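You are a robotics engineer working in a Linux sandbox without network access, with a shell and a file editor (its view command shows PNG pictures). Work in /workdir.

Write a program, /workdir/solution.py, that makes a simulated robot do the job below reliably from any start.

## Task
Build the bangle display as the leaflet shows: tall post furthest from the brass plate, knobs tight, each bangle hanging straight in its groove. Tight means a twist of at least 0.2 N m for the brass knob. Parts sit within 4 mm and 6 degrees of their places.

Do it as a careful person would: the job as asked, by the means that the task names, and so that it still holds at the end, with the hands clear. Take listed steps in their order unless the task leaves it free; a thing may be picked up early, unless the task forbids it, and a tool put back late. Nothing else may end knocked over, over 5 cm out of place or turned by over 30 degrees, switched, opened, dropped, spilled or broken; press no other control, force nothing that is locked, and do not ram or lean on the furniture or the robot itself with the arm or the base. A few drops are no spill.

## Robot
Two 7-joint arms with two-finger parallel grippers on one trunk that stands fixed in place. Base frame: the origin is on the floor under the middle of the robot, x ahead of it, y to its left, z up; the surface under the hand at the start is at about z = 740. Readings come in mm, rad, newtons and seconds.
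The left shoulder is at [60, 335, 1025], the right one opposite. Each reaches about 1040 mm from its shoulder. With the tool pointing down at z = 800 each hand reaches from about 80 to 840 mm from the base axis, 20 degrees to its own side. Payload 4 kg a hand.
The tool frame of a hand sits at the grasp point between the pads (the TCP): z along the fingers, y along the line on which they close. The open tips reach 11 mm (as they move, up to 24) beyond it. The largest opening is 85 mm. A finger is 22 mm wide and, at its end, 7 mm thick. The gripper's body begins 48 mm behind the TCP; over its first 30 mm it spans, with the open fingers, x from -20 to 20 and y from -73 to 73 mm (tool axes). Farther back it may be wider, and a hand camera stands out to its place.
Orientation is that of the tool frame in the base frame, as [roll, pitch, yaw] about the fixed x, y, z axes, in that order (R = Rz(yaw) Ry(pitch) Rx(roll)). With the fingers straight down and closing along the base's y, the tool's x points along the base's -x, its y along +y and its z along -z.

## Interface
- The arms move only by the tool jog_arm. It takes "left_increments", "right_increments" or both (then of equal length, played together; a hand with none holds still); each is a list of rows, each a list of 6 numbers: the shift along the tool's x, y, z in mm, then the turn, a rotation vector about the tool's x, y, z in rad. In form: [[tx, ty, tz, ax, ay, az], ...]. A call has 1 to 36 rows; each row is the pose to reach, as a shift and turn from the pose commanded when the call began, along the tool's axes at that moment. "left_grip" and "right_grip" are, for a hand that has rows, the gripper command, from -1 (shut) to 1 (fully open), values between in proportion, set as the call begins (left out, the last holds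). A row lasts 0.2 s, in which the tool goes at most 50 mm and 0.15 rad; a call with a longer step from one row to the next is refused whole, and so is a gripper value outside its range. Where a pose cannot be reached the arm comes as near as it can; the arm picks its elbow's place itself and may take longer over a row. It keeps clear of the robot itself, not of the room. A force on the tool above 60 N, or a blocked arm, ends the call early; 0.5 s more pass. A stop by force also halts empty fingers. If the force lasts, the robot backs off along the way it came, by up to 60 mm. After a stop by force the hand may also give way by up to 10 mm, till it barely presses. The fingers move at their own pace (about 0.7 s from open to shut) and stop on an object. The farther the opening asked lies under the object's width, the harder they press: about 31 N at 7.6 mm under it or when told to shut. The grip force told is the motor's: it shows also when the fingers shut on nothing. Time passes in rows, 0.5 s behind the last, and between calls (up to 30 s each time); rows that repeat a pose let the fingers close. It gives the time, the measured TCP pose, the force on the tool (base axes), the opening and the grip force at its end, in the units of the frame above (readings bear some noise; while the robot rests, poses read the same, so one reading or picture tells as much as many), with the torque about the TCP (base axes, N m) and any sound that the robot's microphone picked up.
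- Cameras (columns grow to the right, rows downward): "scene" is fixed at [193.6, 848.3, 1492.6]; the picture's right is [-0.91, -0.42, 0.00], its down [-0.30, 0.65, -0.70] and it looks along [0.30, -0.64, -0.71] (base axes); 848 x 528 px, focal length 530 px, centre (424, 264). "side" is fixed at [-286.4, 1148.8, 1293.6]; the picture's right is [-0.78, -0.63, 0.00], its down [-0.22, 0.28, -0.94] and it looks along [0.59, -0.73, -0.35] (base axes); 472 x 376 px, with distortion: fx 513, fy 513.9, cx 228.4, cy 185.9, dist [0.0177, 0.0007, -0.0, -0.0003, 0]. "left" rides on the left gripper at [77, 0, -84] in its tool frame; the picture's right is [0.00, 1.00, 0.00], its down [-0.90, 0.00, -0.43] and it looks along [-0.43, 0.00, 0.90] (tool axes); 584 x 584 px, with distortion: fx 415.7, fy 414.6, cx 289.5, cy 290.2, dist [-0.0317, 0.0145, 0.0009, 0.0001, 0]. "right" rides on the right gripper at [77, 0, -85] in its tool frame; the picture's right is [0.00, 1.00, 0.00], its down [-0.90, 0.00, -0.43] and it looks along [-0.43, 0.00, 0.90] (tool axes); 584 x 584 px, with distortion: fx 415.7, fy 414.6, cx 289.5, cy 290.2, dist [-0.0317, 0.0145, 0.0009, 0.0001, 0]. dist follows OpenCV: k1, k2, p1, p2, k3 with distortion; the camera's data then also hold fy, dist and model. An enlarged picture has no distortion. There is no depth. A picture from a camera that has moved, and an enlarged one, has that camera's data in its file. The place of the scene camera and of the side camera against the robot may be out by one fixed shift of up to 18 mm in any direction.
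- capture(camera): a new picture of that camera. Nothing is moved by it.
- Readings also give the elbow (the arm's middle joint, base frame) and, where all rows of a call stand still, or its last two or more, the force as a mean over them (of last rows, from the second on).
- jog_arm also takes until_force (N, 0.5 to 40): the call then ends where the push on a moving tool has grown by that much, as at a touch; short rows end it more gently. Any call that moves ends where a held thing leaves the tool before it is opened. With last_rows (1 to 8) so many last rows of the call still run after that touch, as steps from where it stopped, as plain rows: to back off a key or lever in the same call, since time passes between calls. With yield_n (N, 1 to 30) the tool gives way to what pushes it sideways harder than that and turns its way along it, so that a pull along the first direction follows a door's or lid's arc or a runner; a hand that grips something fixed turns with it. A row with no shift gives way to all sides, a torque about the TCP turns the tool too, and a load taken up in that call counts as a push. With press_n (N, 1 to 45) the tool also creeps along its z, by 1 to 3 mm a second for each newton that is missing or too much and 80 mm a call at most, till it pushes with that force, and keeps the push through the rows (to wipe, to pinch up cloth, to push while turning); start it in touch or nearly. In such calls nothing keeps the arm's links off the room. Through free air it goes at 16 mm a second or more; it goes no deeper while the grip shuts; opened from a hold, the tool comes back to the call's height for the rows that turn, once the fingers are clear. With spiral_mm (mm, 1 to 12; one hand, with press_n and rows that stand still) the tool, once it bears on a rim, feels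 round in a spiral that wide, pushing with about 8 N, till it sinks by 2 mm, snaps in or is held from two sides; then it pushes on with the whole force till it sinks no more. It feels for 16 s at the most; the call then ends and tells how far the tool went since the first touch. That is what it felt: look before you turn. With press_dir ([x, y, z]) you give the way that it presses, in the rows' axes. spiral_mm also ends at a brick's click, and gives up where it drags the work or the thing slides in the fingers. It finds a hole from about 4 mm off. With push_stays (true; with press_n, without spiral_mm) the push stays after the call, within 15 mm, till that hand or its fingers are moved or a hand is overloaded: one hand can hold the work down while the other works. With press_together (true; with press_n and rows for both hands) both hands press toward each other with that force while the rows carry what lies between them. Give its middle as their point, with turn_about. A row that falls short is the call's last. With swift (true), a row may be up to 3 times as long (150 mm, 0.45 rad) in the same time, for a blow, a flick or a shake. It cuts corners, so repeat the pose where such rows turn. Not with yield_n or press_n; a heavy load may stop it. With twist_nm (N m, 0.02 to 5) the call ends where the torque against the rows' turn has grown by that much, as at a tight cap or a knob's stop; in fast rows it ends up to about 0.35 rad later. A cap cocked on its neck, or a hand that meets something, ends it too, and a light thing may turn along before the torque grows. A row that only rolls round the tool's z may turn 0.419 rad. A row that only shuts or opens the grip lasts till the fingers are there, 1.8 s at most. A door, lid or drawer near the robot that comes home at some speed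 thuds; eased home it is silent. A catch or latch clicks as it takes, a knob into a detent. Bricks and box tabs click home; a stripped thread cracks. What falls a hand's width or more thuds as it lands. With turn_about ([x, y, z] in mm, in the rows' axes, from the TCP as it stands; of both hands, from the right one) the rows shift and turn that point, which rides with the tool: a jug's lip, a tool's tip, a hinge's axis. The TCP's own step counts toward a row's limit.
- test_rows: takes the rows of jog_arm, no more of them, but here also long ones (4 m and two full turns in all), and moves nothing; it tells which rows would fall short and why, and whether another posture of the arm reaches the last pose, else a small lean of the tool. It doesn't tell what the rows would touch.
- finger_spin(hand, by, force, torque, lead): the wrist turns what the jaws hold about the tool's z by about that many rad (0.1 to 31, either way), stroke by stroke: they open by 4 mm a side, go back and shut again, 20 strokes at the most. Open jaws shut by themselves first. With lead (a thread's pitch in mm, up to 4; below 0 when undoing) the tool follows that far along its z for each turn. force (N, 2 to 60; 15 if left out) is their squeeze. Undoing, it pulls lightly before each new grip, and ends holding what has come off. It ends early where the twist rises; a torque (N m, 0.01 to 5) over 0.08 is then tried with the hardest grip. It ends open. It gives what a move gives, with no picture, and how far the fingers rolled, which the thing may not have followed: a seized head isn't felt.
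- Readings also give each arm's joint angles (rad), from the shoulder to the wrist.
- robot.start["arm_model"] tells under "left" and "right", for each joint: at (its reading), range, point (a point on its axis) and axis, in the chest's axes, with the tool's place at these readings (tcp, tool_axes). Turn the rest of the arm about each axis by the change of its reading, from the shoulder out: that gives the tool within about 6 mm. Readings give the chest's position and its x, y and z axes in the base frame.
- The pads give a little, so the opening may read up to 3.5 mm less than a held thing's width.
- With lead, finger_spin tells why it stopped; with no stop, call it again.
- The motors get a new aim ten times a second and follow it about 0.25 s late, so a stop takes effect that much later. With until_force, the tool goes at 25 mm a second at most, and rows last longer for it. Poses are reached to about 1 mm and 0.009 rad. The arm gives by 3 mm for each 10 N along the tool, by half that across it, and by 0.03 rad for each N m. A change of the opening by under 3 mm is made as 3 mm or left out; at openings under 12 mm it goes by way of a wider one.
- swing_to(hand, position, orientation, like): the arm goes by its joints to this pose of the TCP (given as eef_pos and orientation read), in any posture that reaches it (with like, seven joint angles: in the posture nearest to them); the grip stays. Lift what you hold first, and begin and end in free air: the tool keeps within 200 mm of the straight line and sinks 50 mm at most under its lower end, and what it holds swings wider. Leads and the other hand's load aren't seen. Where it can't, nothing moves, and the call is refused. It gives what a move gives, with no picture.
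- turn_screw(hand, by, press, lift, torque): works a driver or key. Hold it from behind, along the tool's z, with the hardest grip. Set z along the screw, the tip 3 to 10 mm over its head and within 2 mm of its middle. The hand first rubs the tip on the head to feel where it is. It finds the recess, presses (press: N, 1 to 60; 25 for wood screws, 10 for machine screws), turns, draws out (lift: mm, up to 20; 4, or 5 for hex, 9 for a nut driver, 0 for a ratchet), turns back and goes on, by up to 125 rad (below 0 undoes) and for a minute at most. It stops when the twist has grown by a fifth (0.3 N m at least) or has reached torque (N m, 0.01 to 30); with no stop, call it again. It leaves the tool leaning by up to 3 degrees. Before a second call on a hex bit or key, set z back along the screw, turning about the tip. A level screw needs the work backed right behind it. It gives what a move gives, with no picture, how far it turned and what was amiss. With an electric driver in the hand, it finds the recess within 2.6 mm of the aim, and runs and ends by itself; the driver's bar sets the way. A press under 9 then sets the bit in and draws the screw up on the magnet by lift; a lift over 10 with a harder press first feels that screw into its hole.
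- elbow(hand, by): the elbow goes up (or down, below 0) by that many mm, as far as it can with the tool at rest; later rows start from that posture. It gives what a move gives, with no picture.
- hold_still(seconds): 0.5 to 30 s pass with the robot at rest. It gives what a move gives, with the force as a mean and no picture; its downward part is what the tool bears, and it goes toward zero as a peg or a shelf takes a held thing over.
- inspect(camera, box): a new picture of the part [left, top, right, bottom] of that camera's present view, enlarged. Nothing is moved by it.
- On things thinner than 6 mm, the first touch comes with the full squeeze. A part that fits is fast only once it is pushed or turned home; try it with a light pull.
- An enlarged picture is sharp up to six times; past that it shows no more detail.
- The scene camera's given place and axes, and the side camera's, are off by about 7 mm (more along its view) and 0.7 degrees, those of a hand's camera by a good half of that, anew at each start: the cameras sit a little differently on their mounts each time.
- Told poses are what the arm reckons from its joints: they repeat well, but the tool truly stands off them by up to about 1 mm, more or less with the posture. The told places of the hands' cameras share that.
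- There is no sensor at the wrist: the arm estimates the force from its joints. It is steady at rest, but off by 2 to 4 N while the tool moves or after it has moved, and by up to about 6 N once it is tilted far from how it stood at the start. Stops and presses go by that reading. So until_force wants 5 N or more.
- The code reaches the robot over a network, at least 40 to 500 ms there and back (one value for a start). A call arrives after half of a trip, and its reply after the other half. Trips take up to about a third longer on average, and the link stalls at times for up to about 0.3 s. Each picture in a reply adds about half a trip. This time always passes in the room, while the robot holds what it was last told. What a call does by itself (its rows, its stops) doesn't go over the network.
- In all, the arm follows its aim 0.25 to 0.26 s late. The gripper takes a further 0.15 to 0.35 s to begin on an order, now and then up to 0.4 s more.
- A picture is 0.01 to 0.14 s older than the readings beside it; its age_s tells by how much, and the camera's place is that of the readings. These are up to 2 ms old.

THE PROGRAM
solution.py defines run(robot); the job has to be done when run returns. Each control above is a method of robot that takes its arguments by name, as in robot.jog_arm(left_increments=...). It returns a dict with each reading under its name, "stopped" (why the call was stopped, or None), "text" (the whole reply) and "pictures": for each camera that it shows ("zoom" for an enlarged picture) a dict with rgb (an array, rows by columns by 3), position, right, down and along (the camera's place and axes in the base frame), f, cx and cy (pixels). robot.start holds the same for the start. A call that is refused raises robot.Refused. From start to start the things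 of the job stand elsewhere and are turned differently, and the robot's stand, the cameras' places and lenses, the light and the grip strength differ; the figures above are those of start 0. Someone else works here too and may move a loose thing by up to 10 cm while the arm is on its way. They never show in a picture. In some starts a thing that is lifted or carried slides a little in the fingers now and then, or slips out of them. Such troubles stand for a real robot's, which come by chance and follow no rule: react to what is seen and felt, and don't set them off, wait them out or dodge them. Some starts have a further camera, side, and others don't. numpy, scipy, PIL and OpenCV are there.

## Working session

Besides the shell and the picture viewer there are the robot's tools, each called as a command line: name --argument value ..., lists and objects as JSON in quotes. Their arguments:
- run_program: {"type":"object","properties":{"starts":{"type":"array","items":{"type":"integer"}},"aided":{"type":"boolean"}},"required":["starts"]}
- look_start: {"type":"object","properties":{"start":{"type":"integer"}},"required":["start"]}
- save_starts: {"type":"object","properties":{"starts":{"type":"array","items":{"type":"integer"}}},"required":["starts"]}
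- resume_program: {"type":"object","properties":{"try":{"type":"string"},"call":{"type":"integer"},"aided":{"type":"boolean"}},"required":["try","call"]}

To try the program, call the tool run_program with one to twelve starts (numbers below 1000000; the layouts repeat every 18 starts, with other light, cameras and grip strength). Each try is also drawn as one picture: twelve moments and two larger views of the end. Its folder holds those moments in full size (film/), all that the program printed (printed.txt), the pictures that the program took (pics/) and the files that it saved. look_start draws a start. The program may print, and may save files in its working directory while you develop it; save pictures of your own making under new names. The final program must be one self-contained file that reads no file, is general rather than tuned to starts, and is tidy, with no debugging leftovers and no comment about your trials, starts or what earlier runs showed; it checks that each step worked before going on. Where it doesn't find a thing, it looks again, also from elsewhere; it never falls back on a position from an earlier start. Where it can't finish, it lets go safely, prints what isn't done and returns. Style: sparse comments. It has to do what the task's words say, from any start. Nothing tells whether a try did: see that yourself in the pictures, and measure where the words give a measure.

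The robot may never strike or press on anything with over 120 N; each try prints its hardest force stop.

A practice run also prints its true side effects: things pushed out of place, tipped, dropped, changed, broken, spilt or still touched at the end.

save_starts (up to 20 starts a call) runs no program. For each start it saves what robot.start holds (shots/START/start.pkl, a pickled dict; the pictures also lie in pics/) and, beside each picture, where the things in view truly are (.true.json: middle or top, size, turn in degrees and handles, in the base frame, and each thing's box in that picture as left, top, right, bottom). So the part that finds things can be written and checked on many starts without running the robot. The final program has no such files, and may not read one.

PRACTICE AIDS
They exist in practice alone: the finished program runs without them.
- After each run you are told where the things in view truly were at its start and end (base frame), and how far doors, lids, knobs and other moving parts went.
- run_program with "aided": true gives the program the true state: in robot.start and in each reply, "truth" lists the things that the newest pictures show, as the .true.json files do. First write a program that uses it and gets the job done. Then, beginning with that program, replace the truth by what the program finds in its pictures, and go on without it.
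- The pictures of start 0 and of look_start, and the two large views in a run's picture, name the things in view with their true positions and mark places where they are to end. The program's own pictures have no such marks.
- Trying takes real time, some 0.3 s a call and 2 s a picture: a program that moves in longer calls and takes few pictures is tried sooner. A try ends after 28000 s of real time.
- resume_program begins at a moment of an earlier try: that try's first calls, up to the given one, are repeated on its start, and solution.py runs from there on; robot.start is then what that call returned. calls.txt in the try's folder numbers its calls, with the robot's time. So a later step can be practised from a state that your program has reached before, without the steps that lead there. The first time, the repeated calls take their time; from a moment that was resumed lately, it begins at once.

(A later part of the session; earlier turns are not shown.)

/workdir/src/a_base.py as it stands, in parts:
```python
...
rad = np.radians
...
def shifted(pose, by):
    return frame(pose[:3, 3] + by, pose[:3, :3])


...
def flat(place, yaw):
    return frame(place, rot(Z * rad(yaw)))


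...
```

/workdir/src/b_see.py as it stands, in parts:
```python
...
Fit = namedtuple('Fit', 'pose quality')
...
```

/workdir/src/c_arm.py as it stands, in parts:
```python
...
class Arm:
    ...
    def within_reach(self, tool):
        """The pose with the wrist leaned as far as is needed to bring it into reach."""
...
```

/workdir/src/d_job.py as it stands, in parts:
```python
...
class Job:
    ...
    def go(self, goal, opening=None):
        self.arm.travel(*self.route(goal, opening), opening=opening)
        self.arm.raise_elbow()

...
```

```bash
cd /workdir; cat src/d_job.py
```

```text
# ---------------------------------------------------------------- the job

HIGH_Z = TABLE_Z + 280
LOW_Z = TABLE_Z + 50
GATE = BAR_END + 28
STROKE = 270.0
TRIES = 4
END_NAMES = {1: 'right', -1: 'left'}


class Thing:
    """A part, where it is believed to be, and whether that is its place on the display."""

    def __init__(self, part, pose):
        self.part, self.pose, self.placed = part, pose, False


def viewpoint(target, distance, yaw, lean):
    """The tool's pose at which the camera looks straight at a point."""
    tool = hand_pose((0, 0, 0), yaw, lean)
    along = np.array([-np.sin(rad(CAMERA_PITCH)), 0, np.cos(rad(CAMERA_PITCH))])
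    return shifted(tool, np.asarray(target) - apply(tool, CAMERA_AT + distance * along))


def carried(pose, spheres):
    return np.c_[apply(pose, spheres[:, :3]), spheres[:, 3]]


def upright(pose):
    return flat(pose[:3, 3], heading(pose[:3, 0]))


class Job:
    def __init__(self, robot):
        self.arm = Arm(robot)
        self.plinth = None
        self.things = []
        self.load = self.held = None
        self.floor = HIGH_Z
        self.posts, self.bars, self.knobs = {}, {}, {}

    # ---- getting about

    def gaps(self, tools, skip=(), opening=None, load=None):
        """At each pose, the least gap from the hand and its load to other things, and their lowest point."""
        mine = hand_balls(self.arm.opening if opening is None else opening)
        if load is not None or self.load:
            mine = np.vstack([mine, load if load is not None else carried(self.held, self.load.part.balls)])
        others = np.vstack([carried(t.pose, t.part.balls) for t in self.things if t is not self.load and t not in skip]
                           + [(0, 0, 0, 0)])
        rows = []
        for tool in tools:
            centres = apply(tool, mine[:, :3])
            rows.append(((cdist(centres, others[:, :3]) - mine[:, 3:] - others[:, 3]).min(), (centres[:, 2] - mine[:, 3]).min()))
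        return np.array(rows).T

    def route(self, goal, opening=None):
        """The shortest way to a pose that keeps clear of things: straight, or out, up, across, down and in."""
        arm = self.arm
        start, opening = arm.aim, max(arm.opening, opening or 0)
        tightest = min(4, self.gaps([start, goal], opening=opening)[0].min() - 2)
        legs = {}

        def toll(a, b):
            key = a.tobytes() + b.tobytes()
            if key not in legs:
                path = arm.line(a, b, 14, 0.1)
                gap, lowest = self.gaps(path, opening=opening)
                places = np.array([tool[:2, 3] for tool in path])
                under = (self.floor - lowest) * (cdist(places, [start[:2, 3], goal[:2, 3]]).min(1) > 20)
                fails = gap.min() < tightest or under.max() > 5 or not arm.reaches(*path[-1::-3][a is start:])
                legs[key] = np.inf if fails else (np.maximum(25 - gap, 0) ** 2).sum() + (np.maximum(under + 15, 0) ** 2 * (under != 0)).sum()
            return legs[key]

        def outward(tool):
            away = np.zeros(3) if self.plinth is None else unit((tool[:3, 3] - self.plinth[:3, 3]) * (1, 1, 0))
            return [tool] + [shifted(tool, away * by) for by in (30, 70) if away.any()]

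        low, high = sorted((start[2, 3], goal[2, 3]))
        routes = [[start, goal]]
        for z in np.r_[low, np.arange(high, HIGH_Z + 220, 20)]:
            ups, downs = ([(end, arm.within_reach(at_height(end, z))) for end in outward(tool)] for tool in (start, goal))
            routes += [[start, *up, goal] for up in ups] + [[start, *down[::-1], goal] for down in downs]
            routes += [[start, *up, *down[::-1], goal] for up in ups for down in downs]
        routes = [[(a, b) for a, b in zip(stops, stops[1:]) if abs(a - b).max() > 0.01] for stops in routes]
        best, least = None, np.inf
        for length, index in sorted((sum(apart(a, b) + 30 for a, b in route), index) for index, route in enumerate(routes)):
            cost = length
            for a, b in routes[index]:
                if cost < least:
                    cost += toll(a, b)
            if cost < least:
                best, least = [b for _, b in routes[index]] or [goal], cost
        if best is None:
            raise Trouble('there is no clear way for the hand')
        return best

    def go(self, goal, opening=None):
        self.arm.travel(*self.route(goal, opening), opening=opening)
        self.arm.raise_elbow()

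    def overlook(self, target, distance, yaw, lean):
        """A picture of a place from the pose nearest to the one asked for that is free and in reach."""
        for turn, tilt, farther in sorted(grid((0, -20, 20, -45, 45, -90, 90), range(-30, 31, 10), range(-60, 121, 30)),
                                          key=lambda c: abs(c) @ (0.5, 1, 0.3) - 0.01 * c[2]):
            tool = viewpoint(target, distance + farther, yaw + turn, lean + tilt)
            if self.arm.reaches(tool):
                gap, lowest = self.gaps([tool], opening=85)
                if gap[0] > 25 and lowest[0] > max(self.floor, TABLE_Z + 120):
                    self.go(tool)
                    return self.arm.look()
        raise Trouble('the place cannot be looked at')

    def hand_for(self, thing, pose, held, yaw, lean=0.0, ways=(), skip=()):
        """Of the tool poses that have a part at this pose, the one nearest to a yaw and lean that has room.

        `ways` are further shifts from it, in the base frame, at which the hand has to fit as well.
        """
        part, wish = thing.part, hand_pose((0, 0, 0), yaw, lean)
        best, least = None, np.inf
        for tool in (pose @ like @ inverse(held) for like in part.likes):
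            cost = np.degrees(np.linalg.norm(rotvec(wish[:3, :3].T @ tool[:3, :3])))
            tools = [tool, backed(tool, part.overlap + 6)] + [shifted(tool, by) for by in ways]
            if cost < least and angle(tool[:3, 2], -Z) < 52 and self.arm.reaches(*tools):
                column = [shifted(tools[-1], Z * up) for up in range(20, 160, 20)]
                gaps = self.gaps(tools + column, (thing,) + tuple(skip), part.opening, np.zeros((0, 4)))[0]
                gap = gaps[:len(tools)].min()
                cost += 15 * max(10 - gap, 0) + 3 * np.clip(20 - gaps.min(), 0, 30)
                if gap > -3 and cost < least:
                    best, least = tool, cost
        if best is None:
            raise Trouble('the hand has no room there')
        return best

    # ---- finding things

    def survey(self):
        """Finds the plinth and its plate, and learns how the camera sits on the hand."""
        arm = self.arm
        arm.travel(at_height(arm.pose, max(arm.pose[2, 3], HIGH_Z + 50)), opening=85)
        for y in (150, -50, 350):
            views = [self.overlook((480, y, TABLE_Z), 500, heading((420, y - arm.shoulder[1])) + 35, -5)]
            found = search(views, Plinth.marks, TABLE_Z + PLINTH[2], (520, y), 280, np.arange(0, 180, 4.0), cell=5)[0]
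            if found.quality > 0.85:
                break
        else:
            raise Trouble('the plinth is not in sight')
        middle = found.pose[:3, 3]
        views += [self.overlook(middle, 370, yaw, lean) for yaw, lean in ((30, -10), (190, 15), (100, 0))]
        plinth = fit_edges(views[:1], Plinth(), found.pose, (6, 6, 6, 0.1, 0.1, 3)).pose
        mount, fit = calibrate(views, upright(plinth))
        if fit.quality < 0.55:
            raise Trouble('the pictures of the plinth do not agree')
        arm.mount = mount
        for view in views:
            view.remount(mount)
        self.plinth = self.face_plate(views, fit.pose)
        self.find_posts(views)

    def face_plate(self, views, plinth):
        """Turns the plinth's frame so that the brass plate is at -y."""
        sides = [plinth @ turn for turn in turns(Z, (0, 180))]
        for _ in range(2):
            for side in sides:
                if max(plate_shows(view, side) for view in views) > 0.1:
                    return side
            sides.sort(key=lambda side: -side[0, 1])
            views = [self.overlook(apply(side, (0, -PLINTH[1] / 2, -15)), 380, heading(side[:3, 1]), -15) for side in sides]
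        raise Trouble('the brass plate is not in sight')

    def places(self, first):
        """Where to look for a loose part: where it is expected, then round that, then all over the table."""
        table = grid((380, 600), (520, 280, 40, -200), [TABLE_Z])
        return [np.r_[first[:2], TABLE_Z]] + sorted(table, key=lambda place: np.linalg.norm(place[:2] - first[:2]))

    def without_known(self, view, but=()):
        for thing in self.things:
            if thing not in but and (thing.placed or thing is self.load):
                view = view.without(self.arm.pose @ self.held if thing is self.load else thing.pose, thing.part.hulls)
        return view

    def find_posts(self, views):
        """Finds the posts that stand in the rack, the tall one first, since it could pass for the short one."""
        wanted = [tier for tier in TIERS[::-1] if tier not in self.posts or not self.posts[tier].placed]
        self.floor = HIGH_Z
        for place in self.places(self.plinth[:3, 3] + (-40, 240, 0)):
            views = views[-4:] + [self.overlook(place + 60 * Z, 430, yaw, 10) for yaw in (80, 150)]
            seen, found = [self.without_known(view).without(self.plinth, Plinth.hulls) for view in views], []
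            for tier in wanted:
                part = Post(tier.length)
                fits = [fit_edges(seen, part, flat(guess.pose[:3, 3], yaw), (3, 3, 0.5, 0.1, 0.1, 8))
                        for guess in search(seen, part.marks, TABLE_Z + RACK_FLOOR, place, 260, count=2) for yaw in (0, 30, 60)]
                fit = max(fits, key=lambda fit: fit.quality)
                if fit.quality > 0.6:
                    found.append(Thing(part, fit.pose))
                    seen = [view.without(fit.pose, part.hulls, 8) for view in seen]
            if len(found) == len(wanted):
                break
        else:
            raise Trouble('a post is not in sight')
        for tier, post in zip(wanted, found):
            self.things = [thing for thing in self.things if thing is not self.posts.get(tier)] + [post]
            self.posts[tier] = post
        self.floor = LOW_Z
        self.supply = np.mean([post.pose[:3, 3] for post in found], axis=0)
        for part in (Bar(), Knob()):
            self.note_loose(views[-2], part, self.supply)

    def note_loose(self, view, part, around):
        """Enters the loose parts of one kind that a picture shows."""
        view = self.without_known(view)
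        found = []
        for guess in search([view], part.marks, part.rests, around, 260, part.yaws, part.cell, count=5):
            if guess.quality > part.plain:
                fit = part.spot(view, guess.pose)
                if fit.quality > 0.45 and all(apart(fit.pose, other.pose) > 22 for other in found):
                    found.append(Thing(part, fit.pose))
        self.things = [t for t in self.things if t.placed or t is self.load or t.part.kind != part.kind] + found[:2]
        return found[:2]

    def loose(self, part):
        """A loose part of this kind; it is looked for if none is known."""
        ring = isinstance(part, Ring)
        known = [t for t in self.things if t.part.kind == part.kind and not t.placed]
        for place in self.places(self.plinth[:3, 3] + (-30, -300, 0) if ring else self.supply):
            if known:
                break
            view = self.overlook(place, 380, 180, 30) if ring else self.overlook(place, 420, 90, 10)
            for other in (Ring(colour) for tier in TIERS for colour in tier.colours if ring and colour != part.colour):
                self.note_loose(view, other, place)
            known = self.note_loose(view, part, place)
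        if not known:
            raise Trouble(f'no {part.kind} is in sight')
        return min(known, key=lambda thing: apart(thing.pose, self.plinth))

    # ---- taking and letting go

    def pick(self, thing, yaw, lean=0.0):
        arm, part = self.arm, thing.part
        for _ in range(3):
            tool = self.hand_for(thing, upright(thing.pose), part.held, yaw, lean)
            self.go(arm.within_reach(backed(tool, part.standoff)), part.opening)
            fit = part.locate(arm.look(), thing.pose)
            if fit.quality < 0.4:
                break
            moved, thing.pose = apart(fit.pose, thing.pose), fit.pose
            if moved < 6:
                break
        if fit.quality < 0.4 or moved >= 6:
            self.things.remove(thing)
            raise Trouble(f'the {part.kind} is not where it was')
        tool = self.hand_for(thing, upright(thing.pose), part.held, yaw, lean)
        near = backed(tool, part.overlap + 6)
        arm.travel(near)
        arm.align(near, within=0.8)
        if arm.feel(tool[:3, 3] - near[:3, 3]):
            if apart(arm.pose, tool) > part.spare:
                arm.travel(near)
                raise Trouble(f'the fingers met something at the {part.kind}')
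            arm.move(backed(arm.aim, 1.5))
        arm.grip(0)
        if abs(arm.opening - part.width) > 3.5:
            arm.grip(part.opening)
            arm.travel(near)
            raise Trouble(f'the fingers missed the {part.kind}')
        arm.holding = arm.opening
        self.load, self.source = thing, arm.pose
        self.held = shifted(part.held, apply(inverse(arm.pose), tool[:3, 3]) * (1, 0, 1))
        arm.travel(shifted(arm.aim, Z * part.lift), pace=20)

    def measure_load(self, view, doubt=1.0):
        """Sees how the part really sits in the fingers."""
        fit = self.load.part.in_hand(view, view.tool @ self.held, doubt)
        if fit.quality < 0.5:
            fit = max(fit, self.load.part.in_hand(view, view.tool @ self.held, 3 * doubt), key=lambda f: f.quality)
        if fit.quality < 0.35:
            raise Trouble(f'the {self.load.part.kind} cannot be made out in the hand')
        self.held = inverse(view.tool) @ fit.pose
        return fit.pose

    def tool_for(self, pose, like):
        """The tool's pose that has the load at this pose, turned as little as may be from `like`."""
        return max((pose @ turn @ inverse(self.held) for turn in self.load.part.likes), key=lambda t: np.trace(like.T[:3, :3] @ t[:3, :3]))

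    def let_go(self, pose):
        thing = self.load
        self.arm.grip(thing.part.opening)
        self.load = None
        thing.pose, thing.placed = pose, True
        self.stand_off(thing.part)

    def stand_off(self, part):
        arm = self.arm
        clear, off = backed(arm.aim, part.overlap + 6), backed(arm.aim, part.standoff)
        arm.travel(*([off] if arm.reaches(off) else [clear, arm.within_reach(off)]), pace=25)

    def insert(self, tool, depth, point):
        """Lowers the load from just over its seat until it is home; `point` is the place on it that has to hit."""
        arm = self.arm
        above = shifted(tool, Z * (depth + 3))
        arm.travel(above, pace=20)
        arm.align(above, point, within=0.35)
        for search_round in ({}, {'spiral_mm': 4}, {'spiral_mm': 6}):
            if search_round:
                arm.press(10, **search_round)
            if arm.pose[2, 3] > tool[2, 3] + 1.5:
                arm.feel(Z * (tool[2, 3] - 4 - arm.pose[2, 3]), force=6)
            if arm.pose[2, 3] < tool[2, 3] + 3.5:
                arm.press(8)
                return
        arm.travel(shifted(above, 10 * Z), pace=10)
        raise Trouble(f'the {self.load.part.kind} does not go home')

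    # ---- the display

    def confirm(self, fit, expected, what):
        """Takes a fresh sighting of a part of the display; a poor one means that the display has been moved."""
        if fit.quality < 0.4 or apart(fit.pose, expected) > 8:
            raise Trouble(f'the {what} is not where it was')
        return fit.pose

    def set_post(self, tier):
        arm = self.arm
        if not self.load:
            if self.posts[tier] not in self.things:
                self.find_posts([])
            self.pick(self.posts[tier], 90)
        post = self.load
        mouth = frame((0, tier.side * SOCKET_Y, 0))
        tool = self.hand_for(post, shifted(self.plinth @ mouth, -Z * SOCKET_DEPTH), self.held, 90, ways=[Z * 50])
        self.go(shifted(tool, Z * (SOCKET_DEPTH + 14) - 27 * tool[:3, 0]))
        view = arm.look()
        pose = self.measure_load(view, 1.5)
        fit = fit_edges([self.without_known(view)], Plinth(), self.plinth, (3, 3, 0.3, 0.01, 0.01, 1))
        self.plinth = self.confirm(fit, self.plinth, 'plinth')
        socket = self.plinth @ mouth
        close = arm.zoom(view, np.vstack([apply(socket, square(SOCKET_WIDTH + 6, 0)), apply(pose, block(26, 26, -2, 25))]))
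        self.measure_load(close, 0.6)
        fit = fit_edges([self.without_known(close)], Socket(), socket, (1, 1, 0.05, 0.01, 0.01, 0.1))
        seat = shifted(fit.pose if fit.quality > 0.5 else socket, -Z * SOCKET_DEPTH)
        self.insert(self.tool_for(seat, tool), SOCKET_DEPTH, self.held[:3, 3])
        self.let_go(seat)
        fit = fit_edges([arm.look()], post.part, seat, (0.5, 0.5, 3, 0.7, 0.7, 1.5))
        post.pose = self.confirm(fit, seat, 'post')

    def sight_post(self, post, view):
        fit = fit_edges([view], post.part, post.pose, (1, 1, 0.3, 0.6, 0.6, 1))
        post.pose = self.confirm(fit, post.pose, 'post')

    def set_bar(self, tier):
        arm, post = self.arm, self.posts[tier]
        if not self.load:
            self.pick(self.loose(Bar()), 180)
        bar = self.load
        on_post = frame((0, 0, tier.length + HUB[2] / 2))
        depth = TENON_LENGTH + STUD_LENGTH
        tool = self.hand_for(bar, post.pose @ on_post, self.held, 90, ways=[Z * (depth + 10)], skip=[post])
        aside = -50 * np.sign(tool[0, 1]) * tool[:3, 1] - 20 * tool[:3, 0]
        self.go(shifted(tool, Z * (depth + 10) + aside))
        view = arm.look()
        self.measure_load(view)
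        self.sight_post(post, self.without_known(view, [post]))
        seat = post.pose @ on_post
        tool = self.tool_for(seat, tool)
        arm.travel(shifted(tool, Z * (depth + 8)))
        self.insert(tool, TENON_LENGTH, apply(self.held, (0, 0, 0)))
        self.let_go(seat)
        self.bars[tier] = bar
        bar.pose = self.confirm(fit_edges([arm.look()], bar.part, seat, (1, 1, 3, 0.7, 0.7, 1.5)), seat, 'bar')

    def sight_bar(self, tier, view):
        bar = self.bars[tier]
        others = [t for t in self.things if t.placed and t.pose[2, 3] < bar.pose[2, 3] - 40]
        fit = fit_edges([self.without_known(view, [bar, self.posts[tier]] + others)], bar.part, bar.pose, (2.5, 2.5, 0.5, 0.1, 0.4, 1.5))
        bar.pose = self.confirm(fit, bar.pose, 'bar')
        return bar.pose

    def set_knob(self, tier):
        if tier not in self.knobs:
            if not self.load:
                self.pick(self.loose(Knob()), 180)
            self.start_knob(tier)
            self.spin(tier)
        self.tighten(tier)

    def start_knob(self, tier):
        """Sets the knob on its stud, where it sinks a little if the two are in line."""
        arm, knob = self.arm, self.load
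        stud = (0, 0, TENON_LENGTH + STUD_LENGTH - HUB[2] / 2)
        tip = apply(self.bars[tier].pose, stud)
        tool = self.over(tip, 180 + STROKE / 2)
        self.go(shifted(tool, 16 * Z - 30 * tool[:3, 0]))
        view = arm.look()
        self.measure_load(view)
        tip = apply(upright(self.sight_bar(tier, view)), stud)

        def sinks(x, y):
            above = shifted(tool, tip + tool[:3, :3] @ (x, y, -5) - apply(tool, self.held[:3, 3]))
            arm.travel(above, pace=20)
            arm.align(above, within=0.45)
            touched = arm.feel(-15 * Z, pace=3, force=5)
            depth = tip[2] - apply(arm.pose, self.held[:3, 3])[2]
            if not touched:
                arm.travel(above)
                raise Trouble('the knob missed the stud')
            return depth

        # A touch beside the hole tells how deep the knob sits in the fingers, which the picture leaves in doubt.
        guess = view.tool @ shifted(self.held, -Z * sinks(0, 6.5))
        self.held = inverse(view.tool) @ fit_edges([view], knob.part, guess, (2.5, 0.3, 0.1, 0.1, 0.5, 0.01)).pose
        for x, y in ((0, 0), (1.5, 0), (-1.5, 0), (0, 1.5), (0, -1.5), (3, 0), (-3, 0)):
            arm.move(shifted(arm.aim, 4 * Z))
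            if sinks(x, y) > 2.5:
                break
        else:
            arm.travel(shifted(arm.aim, 15 * Z))
            raise Trouble('the knob does not take the stud')
        arm.grip(Knob.opening)
        self.load, self.knobs[tier] = None, knob
        knob.pose, knob.placed = frame(tip - 4.2 * Z), True

    def over(self, place, roll):
        """The tool's pose round a knob at this place, with the wrist rolled that far from its stop."""
        return hand_pose(place + Z * Knob.held[2, 3], heading(place - self.arm.shoulder) + roll)

    def lose_knob(self, tier):
        self.arm.grip(Knob.opening)
        self.load = self.knobs.pop(tier)
        self.load.placed = False
        self.stand_off(Knob)
        raise Dropped('the knob has come off its stud')

    def spin(self, tier):
        """Runs the knob most of the way down its stud by long turns of the wrist."""
        arm, knob = self.arm, self.knobs[tier]
        for stroke in range(7):
            if stroke:
                arm.roll(-rad(STROKE))
            arm.align(self.over(knob.pose[:3, 3], 180 + STROKE / 2), within=0.9)
            arm.grip(0)
            if abs(arm.opening - Knob.width) > 4:
                self.lose_knob(tier)
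            stopped = arm.roll(rad(STROKE), 1.5)
            arm.grip(Knob.opening)
            knob.pose = shifted(knob.pose, -Z * STROKE / 360)
            if stopped:
                break

    def tighten(self, tier):
        """Turns the knob until it twice in a row withstands more than the twist asked for."""
        arm, knob = self.arm, self.knobs[tier]
        top = frame((0, 0, HUB[2] / 2))
        tool = self.over(apply(self.bars[tier].pose @ top, 0.5 * Z), 220)
        if apart(arm.pose, tool) > 15:
            self.go(backed(tool, 40), Knob.opening)
        tight = 0
        for _ in range(4):
            arm.travel(tool)
            arm.raise_elbow()
            arm.align(tool, within=0.9)
            reply = arm.call('finger_spin', hand='left', by=9.0, force=20, torque=0.35, lead=1.0)
            arm.aim = arm.pose
            if arm.opening < Knob.width:
                self.lose_knob(tier)
            tight = tight + 1 if 'torque' in (reply.get('stopped') or '') else 0
            if tight == 2:
                break
        self.stand_off(knob.part)
        if tight < 2:
            raise Trouble('the knob does not come tight')
        view = arm.look()
        seat = self.sight_bar(tier, view) @ top
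        fit = fit_edges([view], knob.part, seat, (0.3, 0.3, 3, 0.1, 0.1, 0.01))
        knob.pose = seat
        if fit.quality < 0.4 or apart(fit.pose, seat) > 4:
            raise Trouble('the knob is not down on its bar')

    def straighten(self, tier):
        """Tightening turns the bar within its play; this turns it back in line with the plinth."""
        arm, bar = self.arm, self.bars[tier]
        if abs(bar.pose[:3, 0] @ self.plinth[:3, 1]) < np.sin(rad(0.8)):
            return
        straight = flat(bar.pose[:3, 3], heading(self.plinth[:3, 0]))
        tool = self.hand_for(bar, straight, Bar.held, 90, ways=[45 * Z], skip=[self.posts[tier], self.knobs[tier]])
        self.go(backed(tool, 45), Bar.opening)
        arm.align(backed(tool, 45), within=0.7)
        if not arm.feel(-45 * Z):
            arm.grip(0)
            arm.grip(Bar.opening)
        self.stand_off(bar.part)
        self.sight_bar(tier, arm.look())

    def hang(self, tier, groove, end):
        arm, bar = self.arm, self.bars[tier]
        if not self.load:
            self.pick(self.loose(Ring(tier.colours[groove])), 180, 25)
        ring = self.load
        on_axis, at_gate = frame((end * GROOVES[groove], 0, 0)), frame((end * GATE, 0, 0))
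        way = bar.pose[:3, 0] * end * (GATE - GROOVES[groove])
        tool = self.hand_for(ring, bar.pose @ on_axis, self.held, 180, 25, [way / 2, way, way + 60 * Z], [bar])
        self.go(shifted(tool, way + 60 * Z))
        view = arm.look()
        self.measure_load(view)
        self.sight_bar(tier, view)
        gate, tool = self.tool_for(bar.pose @ at_gate, tool), self.tool_for(bar.pose @ on_axis, tool)
        arm.travel(gate)
        if arm.feel(tool[:3, 3] - gate[:3, 3], force=8):
            arm.travel(gate, pace=10)
            raise Trouble('the bangle caught on the way')
        clearance = np.linalg.norm(self.held[:3, 3]) - 24 - BAR_RADIUS - 2
        low = shifted(tool, -Z * min(clearance / -tool[2, 2], RING_SAG - 2))
        arm.travel(low, pace=8)
        arm.align(low, self.held[:3, 3], within=0.8)
        seat = bar.pose @ on_axis @ frame((0, 0, -RING_SAG))
        self.let_go(seat)
        view = arm.look()
        fit = fit_ring([view], ring.part.colour, seat, (4, 2, 2, 0, 4, 4))
        ring.pose = fit.pose
        if fit.quality < 0.5 or apart(fit.pose, seat) > 3.5 or angle(fit.pose[:3, 0], seat[:3, 0]) > 5:
            print('the bangle does not hang straight')

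    def steps(self):
        yield 'finding the parts', self.survey, ()
        for name, step in (('post', self.set_post), ('bar', self.set_bar), ('knob', self.set_knob)):
            for tier in TIERS:
                yield f'the {tier.name} {name}', step, (tier,)
        for tier in TIERS:
            yield f'straightening the {tier.name} bar', self.straighten, (tier,)
        for groove in range(len(GROOVES)):
            for tier in TIERS:
                for end in (1, -1):
                    yield f'the {tier.colours[groove]} bangle at the {END_NAMES[end]}', self.hang, (tier, groove, end)

    def attempt(self, name, step, arguments):
        for _ in range(TRIES):
            try:
                step(*arguments)
                return True
            except Trouble as trouble:
                print(f'{name}: {trouble}')
                if isinstance(trouble, Dropped):
                    thing, place = self.load, apply(self.arm.pose, self.held[:3, 3])
                    self.things.remove(thing)
                    self.load = None
                    self.arm.grip(85)
                    self.arm.travel(self.arm.within_reach(at_height(self.arm.pose, HIGH_Z + 50)))
                    views = [self.overlook(np.r_[place[:2], TABLE_Z], 380, yaw, 20) for yaw in (90, 180)]
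                    if not isinstance(thing.part, Post):
                        self.note_loose(views[-1], thing.part, place)
        return False

    def build(self):
        self.arm.park_other()
        steps = list(self.steps())
        while steps and self.attempt(*steps[0]):
            steps.pop(0)
        self.arm.travel(self.arm.within_reach(at_height(self.arm.pose, max(self.arm.pose[2, 3], HIGH_Z + 50))))
        print('Not done: ' + ', '.join(step[0] for step in steps) if steps else 'The display is built.')


def run(robot):
    Job(robot).build()
```

```bash
cd /workdir; sed -n 228,256p src/b_see.py; for f in dev/mock.py dev/h.py dev/debug.py dev/lg.py dev/build.py dev/t12.py; do echo "#### $f"; cat $f; done; ls runs; nproc
```

```text
        body = block(POST_WIDTH, POST_WIDTH, SOCKET_DEPTH - 0.5, self.length)
        return np.vstack([silhouette(view, pose, [body, self.hulls[1]], [4, 1.5]), silhouette(view, pose, [self.stud], [1.5])])

    def locate(self, view, guess):
        return fit_edges([view], self, guess, (4, 4, 1, 0.2, 0.2, 1.5))

    def in_hand(self, view, guess, doubt=1.0):
        grip = apply(inverse(guess), view.tool[:3, 3])
        return fit_edges([view], FreePost(self), guess, doubt * np.array([3, 0.4, 3, 0.3, 2, 0.7]), pivot=grip)


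class FreePost:
    """A post with its foot in sight."""

    def __init__(self, post):
        self.post = post

    def outline(self, view, pose):
        rows = silhouette(view, pose, self.post.hulls[:1], [1.2])
        rows = rows[((rows[:, 2] < 1) | (np.arange(len(rows)) % 3 == 0)) & (rows[:, 2] < self.post.length - 3)]
        return np.vstack([rows, silhouette(view, pose, [self.post.stud], [1])])


class Bar:
    """Its frame is in the middle of the hub, x along the bar and z along the hole."""
    likes = turns(Z, (0, 180))
    width, opening, overlap, spare, standoff, lift = HUB[1], 52.0, 30.0, 15.0, 110.0, 60.0
    kind, rests, yaws, cell, plain = 'bar', TABLE_Z + TRAY_TOP + BAR_RADIUS, np.arange(0, 180, 4.0), 4.0, 1.4
    held = frame((0, 0, 12.5), DOWN)
#### dev/mock.py
import glob, sys, pickle, json, time, numpy as np
for _f in sorted(glob.glob('/workdir/src/*.py')): exec(compile(open(_f).read(), _f, 'exec'))
np.set_printoptions(precision=1, suppress=True, linewidth=190)
def truth(s):
    T={}
    for f in glob.glob(f'/workdir/shots/{s}/pics/*.true.json'):
        for t in json.load(open(f))['things']: T[(t['name'],tuple(t['centre']))]=t
    return lambda n:[t for t in T.values() if n in t['name']]
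class R:
    class Refused(Exception): pass
    def __init__(s,n):
        s.start=pickle.load(open(f'../shots/{n}/start.pkl','rb')); s.T=frame(s.start['left_eef_pos'],Rotation.from_euler('xyz',s.start['left_orientation']).as_matrix()); s.o=85; s.t=0; s.path=[]
    def rep(s,**k): return dict(dict(left_eef_pos=s.T[:3,3].tolist(),left_orientation=Rotation.from_matrix(s.T[:3,:3]).as_euler('xyz').tolist(),left_opening=s.o,left_elbow=[0,0,2000],stopped=None,clock=s.t,left_contact_force=[0,0,0]),**k)
    def jog_arm(s,left_increments,left_grip=None,**k):
        last=np.zeros(6); assert len(left_increments)<=36
        for r in np.array(left_increments):
            roll=abs(r[:2]).max()<1e-6 and abs(r[3:5]).max()<1e-6
            assert np.linalg.norm(r[:3]-last[:3])<50.01 and np.linalg.norm(rotvec(rot(last[3:]).T@rot(r[3:])))<(.419 if roll else .1501),(r,last)
            s.t+=max(.2,np.linalg.norm(r[:3]-last[:3])/25*('until_force' in k)); last=r; s.path.append(s.T@frame(r[:3],rot(r[3:])))
        s.T=s.path[-1]; s.t+=.9
        if left_grip is not None:
            s.o=42.5*(left_grip+1)
            if s.o<1: s.o=min(J.things,key=lambda t:apart(t.pose,s.T@t.part.held)).part.width
        if 'until_force' in k and J.load and J.load.part.kind=='knob' and last[2]>14: s.k=getattr(s,'k',0)+1; s.T=shifted(s.T,(10 if s.k%2 else 6)*Z); return s.rep(stopped='force')
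        return s.rep()
    def swing_to(s,**k): return s.rep()
    def finger_spin(s,**k): s.t+=40; s.o=38; return s.rep(stopped='torque')
class V:
    def __init__(s,t): s.tool=t
    def without(s,*a): return s
    def remount(s,m): pass
def _look(self):
    if '-v' in sys.argv: print('    look',self.pose[:3,3],np.array(self.split(self.pose)[1]%360).round(),np.degrees(self.split(self.pose)[2]))
    return V(self.pose)
Arm.look=_look; Arm.zoom=lambda s,v,p:v
def fit_edges(v,p,g,*a,**k): return Fit(g,1.)
fit_ring=fit_edges
def calibrate(v,p): return np.zeros(6),Fit(p,1.)
def plate_shows(v,p): return float(p[0,1]>0)
def search(views,marks,z,around,reach,yaws=(0,),cell=3,count=4):
    if marks is Plinth.marks: n='plinth'
    elif marks is Bar.marks: n='bar'
    elif marks is Knob.marks: n='knob'
    elif marks[0][0]=='wood': n='tall' if marks[0][1][:,2].max()>200 else 'short'
    else: n=marks[0][0]
    L=G(n)
    if n=='knob' and len(L)<2: L=[dict(centre=np.array(G('tall')[0]['centre'])*a+np.array(G('short')[0]['centre'])*(1-a),yaw=0) for a in (.35,.65)]
    if len(L)<2 and n not in('plinth','tall','short'): L=L+[dict(L[0],centre=np.array(L[0]['centre'])+(-104,0,0))] if L else [dict(centre=(450,-150+k,0),yaw=90) for k in(0,-220)]
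    return [Fit(flat((*t['centre'][:2],z),t['yaw']),3.) for t in L]
_r=Job.route
def _route(self,goal,*a):
    try: return _r(self,goal,*a)
    except Trouble:
        print('   from',self.arm.aim[:3,3],np.array(self.arm.split(self.arm.aim)[:2]),'to',goal[:3,3],np.array(self.arm.split(goal)[:2]),self.arm.reaches(goal),self.gaps([self.arm.aim,goal]).ravel()); raise
Job.route=_route; TRIES=1
for n in [int(a) for a in sys.argv[1:] if a.isdigit()] or range(18):
    G=truth(n); r=R(n); J=Job(r); t=time.time(); print(n,end=' '); J.build()
    P=np.array([p[:3,3] for p in r.path]); print(f'   robot {r.t:.0f}s cpu {time.time()-t:.0f}s',P.min(0),P.max(0))
#### dev/h.py
import glob, json, numpy as np, cv2, time
from PIL import Image
for _f in sorted(glob.glob('/workdir/src/[ab]_*.py')): exec(compile(open(_f).read(), _f, 'exec'))
np.set_printoptions(precision=2, suppress=True, linewidth=190)
def loadpic(f):
    f = f[:-4] if f.endswith('.png') else f
    d = json.load(open(f + '.json')); d['rgb'] = np.array(Image.open(f + '.png').convert('RGB')); return d
def toolof(pic):
    u,_,vt=np.linalg.svd(np.c_[pic['right'],pic['down'],pic['along']]); C=u@vt
    a=rad(25.4); Ct=np.c_[[0,1,0],[-np.cos(a),0,-np.sin(a)],[-np.sin(a),0,np.cos(a)]]
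    R=C@Ct.T
    return frame(np.array(pic['position'])-R@np.array([77,0,-84.3]),R)
def lv(f, opening=85, mount=np.zeros(6)):
    p=loadpic(f); v=View(p,toolof(p),opening,mount); v.name=f; return v
def truth(s):
    T={}
    for f in glob.glob(f'/workdir/shots/{s}/pics/*.true.json'):
        for t in json.load(open(f))['things']: T[(t['name'],tuple(t['centre']))]=t
    return lambda n:[t for t in T.values() if n in t['name']]
def draw(v, items, k=2, mask=True):
    im=v.rgb.copy()
    if mask: im[v.mask==0]=im[v.mask==0]*.7+[40,0,40]
    im=cv2.resize(im.clip(0,255).astype(np.uint8),None,fx=k,fy=k,interpolation=cv2.INTER_CUBIC)
    for part,pose in items:
        if isinstance(part,Ring):
            for u in v.project(apply(pose,Ring.line)): cv2.circle(im,tuple(((u+.5)*k).astype(int).tolist()),1,(255,255,255),-1)
            continue
        m=matches(v,part,pose,4)
        for u,o,s in zip(v.project(apply(pose,m[0])),m[3],m[4]):
            cv2.circle(im,tuple(((u+.5)*k).astype(int).tolist()),1,(0,255,255) if abs(o)<1.6 and s>FAINT else (255,0,255),-1)
    return im
def sheet(ims, cols, w, out='/tmp/m1.png'):
    ims=[cv2.resize(i if i.ndim==3 else np.dstack([i]*3),(w,int(w*i.shape[0]/i.shape[1])),interpolation=cv2.INTER_AREA) for i in ims]
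    h=max(i.shape[0] for i in ims); M=np.zeros((h*((len(ims)+cols-1)//cols),w*cols,3),np.uint8)
    for k,i in enumerate(ims): M[k//cols*h:k//cols*h+i.shape[0],k%cols*w:k%cols*w+w]=i
    Image.fromarray(M).save(out)
def desc(T): return f'({T[0,3]:6.1f} {T[1,3]:6.1f} {T[2,3]:6.1f}) yaw {heading(T[:3,0]):6.1f} tilt {angle(T[:3,2],Z):4.1f}'
S=(1,3,4,5,6,7,8,11,13,14)
def survey(s,m=np.zeros(6)):
    F=sorted(glob.glob(f'/workdir/runs/009_start{s}/pics/*_left.png'))[1:]
    return [lv(f,85 if i<6 else 40,m) for i,f in enumerate(F)]
import pickle
def replay(run):
    D=pickle.load(open(f'/workdir/runs/{run}/views.pkl','rb')); F=[f for f in sorted(glob.glob(f'/workdir/runs/{run}/pics/*.png'),key=lambda f:int(f.split('/')[-1].split('_')[0])) if '/000_' not in f]
    assert len(F)>=len(D),(len(F),len(D))
    files=dict(zip(sorted(D),F))
    def get(n,mount=None):
        d=D[n]; v=View(loadpic(files[n]),d['tool'],d['opening'],d['mount'] if mount is None else mount); v.d=d; v.name=files[n]; return v
    get.D=D; get.files=files; get.mount=D[max(D)]['mount']; return get
def show(*pairs,cols=3,w=520,crop=None):
    ims=[]
    for run,n in pairs:
        im=np.array(Image.open(replay(run).files[n]).convert('RGB'))
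        if crop: im=im[crop[1]:crop[3],crop[0]:crop[2]].copy()
        cv2.putText(im,f'{run[4:]} #{n}',(4,18),0,.6,(255,0,255),2); ims.append(im)
    sheet(ims,cols,w)
#### dev/debug.py


# ================= development logging
import time as _time, traceback as _tb, pickle as _pk
_log = open('log.txt', 'w')
np.set_printoptions(precision=1, suppress=True, linewidth=200)
_state = {'n': 0, 'clock': 0.0}
def _say(*a):
    _log.write(' '.join(str(x) for x in a) + '\n'); _log.flush()
def _desc(T): return f'({T[0,3]:.1f} {T[1,3]:.1f} {T[2,3]:.1f}) yaw {heading(T[:3,0]):.1f} tilt {angle(T[:3,2],Z):.1f}'
_call = Arm.call
def _logged(self, control, **a):
    try:
        return _call(self, control, **a)
    finally:
        s = self.state; _state['n'] += 1
        b = {k: (len(v) if k.endswith('increments') else (round(v, 2) if isinstance(v, float) else v)) for k, v in a.items() if k not in ('hand', 'camera')}
        ex = {k: v for k, v in s.items() if k.startswith(('fingers', 'strokes', 'the left tool'))} if control == 'finger_spin' or 'spiral_mm' in a else ''
        r, y, l = self.split(self.pose)
        _say(f"#{_state['n']} {s['clock']:.1f} {control}", ' '.join(f'{k.replace("left_","")[:6]}={v}' for k, v in b.items()),
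             *(() if control in ('capture', 'inspect') else ('->', np.array(s['left_eef_pos']), f'yaw {y % 360:.0f} lean {np.degrees(np.linalg.norm(l)):.0f}', 'off', self.pose[:3, 3] - self.aim[:3, 3], 'F', np.array(s['left_contact_force']), 'o', s['left_opening'], 'elb', int(s['left_elbow'][2]), 'q7', s['left_joint angles'][6],
             (s.get('stopped') or '')[:90], ex, [l for l in s.get('text', '').split('\n') if 'sound' in l or 'heard' in l or 'microphone' in l] or '')))
        if control in ('capture', 'inspect'):
            _views[_state['n']] = dict(tool=self.pose, opening=self.opening, mount=self.mount, held=_job[0].held if _job[0].load else None, plinth=_job[0].plinth,
                                       things=[(t.part.kind, getattr(t.part, 'length', 0), t.pose, t.placed, t is _job[0].load) for t in _job[0].things])
            _pk.dump(_views, open('views.pkl', 'wb'))
            T = s.get('truth')
            if T:
                T = T if isinstance(T, list) else T['things']
                for t in T:
                    k = (t['name'], tuple(t['centre']), t.get('yaw'), t.get('tilt'))
                    if k not in _truth: _truth.add(k); _say('      TRUTH', *k)
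Arm.call = _logged
_views, _job, _truth = {}, [None], set()
def _wrap(name, show):
    f = globals()[name]
    def g(*a, **k):
        t = _time.process_time(); r = f(*a, **k); _say('   ', name, show(r, *a), f'{_time.process_time()-t:.1f}s'); return r
    globals()[name] = g
def _fit(r, v, part, guess, *a):
    d = inverse(guess) @ r.pose
    return f'{part if isinstance(part, str) else type(part).__name__} q {r.quality:.2f} {_desc(r.pose)} d {d[:3, 3]} {np.degrees(rotvec(d[:3, :3]))}'
_wrap('fit_edges', _fit); _wrap('fit_ring', _fit)
_wrap('search', lambda r, v, m, *a: m[0][0] + ' ' + ' '.join(f'{x.quality:.2f}@{x.pose[0,3]:.0f},{x.pose[1,3]:.0f}' for x in r))
_wrap('calibrate', lambda r, *a: f'{r[0]} q {r[1].quality:.2f} {_desc(r[1].pose)}')
_wrap('plate_shows', lambda r, *a: f'{r:.2f}')
_attempt = Job.attempt
def _att(self, name, step, arguments):
    _say('=====', name)
    return _attempt(self, name, step, arguments)
Job.attempt = _att
_measure = Job.measure_load
def _meas(self, *a):
    r = _measure(self, *a); d = inverse(self.load.part.held) @ self.held
    _say('    HELD', self.held[:3, 3], np.degrees(rotvec(d[:3, :3]))); return r
Job.measure_load = _meas
_print = print
def print(*a):
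    _say('!!!!!', *a); _print(f"#{_state['n']}", *[str(x)[:150] for x in a])
def run(robot):
    _job[0] = Job(robot)
    try:
        _job[0].build()
    except Exception:
        _say(_tb.format_exc()); _print(_tb.format_exc()[-500:])
#### dev/lg.py
import sys,re
# lg.py run from to : compact log
run,a,b=sys.argv[1],int(sys.argv[2]),int(sys.argv[3]); n=0
for l in open(f'/workdir/runs/{run}/log.txt'):
    if l.startswith('#'): n=int(l[1:].split()[0])
    if a<=n<=b and ('TRUTH' not in l or '-t' in sys.argv) and ('jog_arm' not in l or '-j' not in sys.argv) and not l.rstrip().endswith('capture'):
        l=l.replace('jog_arm increm=','j').replace('fit_edges ','').replace(': the force on the tool changed by as much as was asked; the c','').replace('(left hand)','').replace('stopped in row','STOP')
        l=re.sub(r' +',' ',l).replace('[ ','[').replace(' ]',']'); l=re.sub(r' \d\.\ds$','',l.rstrip())
        if '-e' not in sys.argv: l=re.sub(r' elb \d+ q7 \S+','',l)
        print(l[:210])
#### dev/build.py
import glob, sys
parts = [open(f).read().rstrip('\n') for f in sorted(glob.glob('/workdir/src/*.py'))]
text = '\n\n\n'.join(parts) + '\n'
if 'final' not in sys.argv:
    text += open('/workdir/dev/debug.py').read()
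    for extra in sys.argv[1:]: text += open(extra).read()
compile(text, 'solution.py', 'exec')
open('/workdir/solution.py', 'w').write(text)
print(len(text.splitlines()), 'lines')
#### dev/t12.py
from h import *
for f in ('c_arm','d_job'): exec(open(f'../src/{f}.py').read())
class R: start=pickle.load(open('../shots/0/start.pkl','rb'))
def job(run,n):
    g=replay(run); d=g.D[n]; J=Job(R); J.plinth=d['plinth']; J.floor=LOW_Z; J.supply=np.array((430,400,740)); J.arm.aim=d['tool']; J.arm.state['left_opening']=d['opening']
    for kind,L,pose,placed,load in d['things']:
        t=Thing({'post':Post(L),'bar':Bar(),'knob':Knob()}.get(kind) or Ring(kind.split()[0]),pose); t.placed=placed; J.things.append(t)
    return J
if __name__=='__main__':
    J=job('010_start0',max(replay('010_start0').D))
    for t in J.things: print(t.part.kind,t.placed,desc(t.pose))
    k=J.loose(Knob()); tool=backed(J.hand_for(k,upright(k.pose),Knob.held,180),60); print(desc(tool),J.gaps([J.arm.aim,tool]),J.arm.split(J.arm.aim)[:2],J.arm.split(tool)[:2])
    print(J.route(tool,38))
002_start5
003_start0
004_start0
005_start0
006_start0
007_start0
008_start0
009_start1
009_start11
009_start13
009_start14
009_start3
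009_start4
009_start5
009_start6
009_start7
009_start8
010_start0
010_start11
010_start6
2
```

View /workdir/start0/pics/000_scene.png

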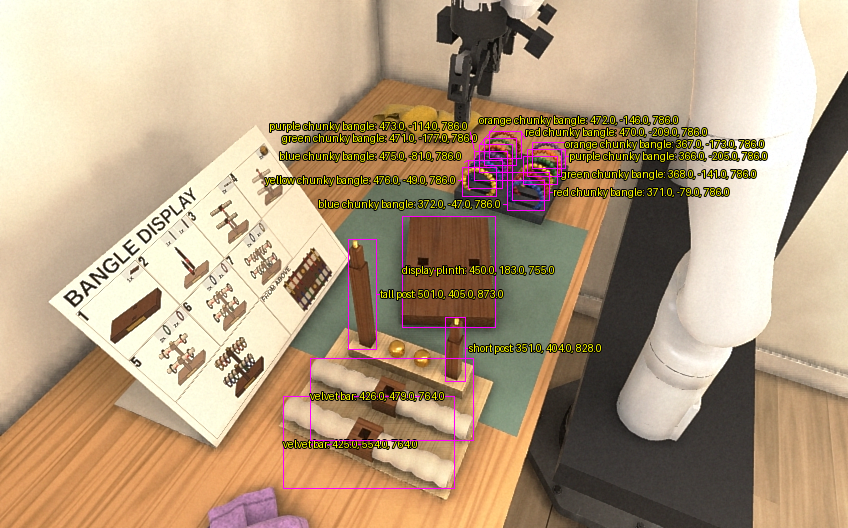

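```bash
cd /workdir; python3 - <<'E'
import re
s=open('dev/mock.py').read()
old=s[s.index("    if len(L)<2 and n not in"):s.index("    return [Fit(flat((*t['centre']")]
new='''    if len(L)<2 and n not in('plinth','tall','short'):
        A=np.array([t['centre'][:2] for t in G('bangle')]); 
        if not hasattr(G,'spare'):
            c=A.mean(0); u=np.linalg.svd(A-c)[2]; 
            y=rad(G('bangle')[0]['yaw']); e=np.array([np.cos(y),np.sin(y)]); 
            if abs(e[1])<.7: e=np.array([-e[1],e[0]])
            f=np.array([-e[1],e[0]]); a=(A-c)@e; b=(A-c)@f
            C=np.array([c+e*(a.min()+32*i)+f*bb for i in range(6) for bb in (b.min(),b.max())])
            G.spare=[p for p in C if np.linalg.norm(A-p,axis=1).min()>15]; G.got={}
        if n not in G.got: G.got[n]=[dict(centre=G.spare.pop(),yaw=G('bangle')[0]['yaw']) for _ in range(2-len(L)) if G.spare]
        L=L+G.got[n]
'''
s=s.replace(old,new)
open('dev/mock.py','w').write(s)
s=open('src/d_job.py').read()
s=s.replace("        self.go(shifted(tool, 16 * Z - 30 * tool[:3, 0]))\n","        self.go(arm.within_reach(shifted(tool, 16 * Z - 30 * tool[:3, 0])))\n")
open('src/d_job.py','w').write(s)
E
cd dev; time python3 mock.py 1 4 6 12 13 14
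```

```text
1 The display is built.
   robot 748s cpu 3s [ 313.9 -251.8  776.5] [ 640.   494.  1230.4]
4 The display is built.
   robot 753s cpu 4s [ 313.9 -255.5  776.5] [ 530.9  509.  1230.4]
6 The display is built.
   robot 762s cpu 6s [ 313.8 -200.2  776.5] [ 692.3  536.  1136.8]
12 The display is built.
   robot 757s cpu 5s [ 313.9 -259.6  776.5] [ 615.  491. 1135.]
13 The display is built.
   robot 747s cpu 3s [ 313.9 -220.   776.5] [ 573.9  566.  1161.1]
14 The display is built.
   robot 746s cpu 2s [ 313.9 -207.9  776.5] [ 591.6  555.  1164.5]
real	0m25.391s
user	0m24.734s
sys	0m0.113s
```

```bash
cd /workdir; python3 dev/build.py
```

```text
1476 lines
```

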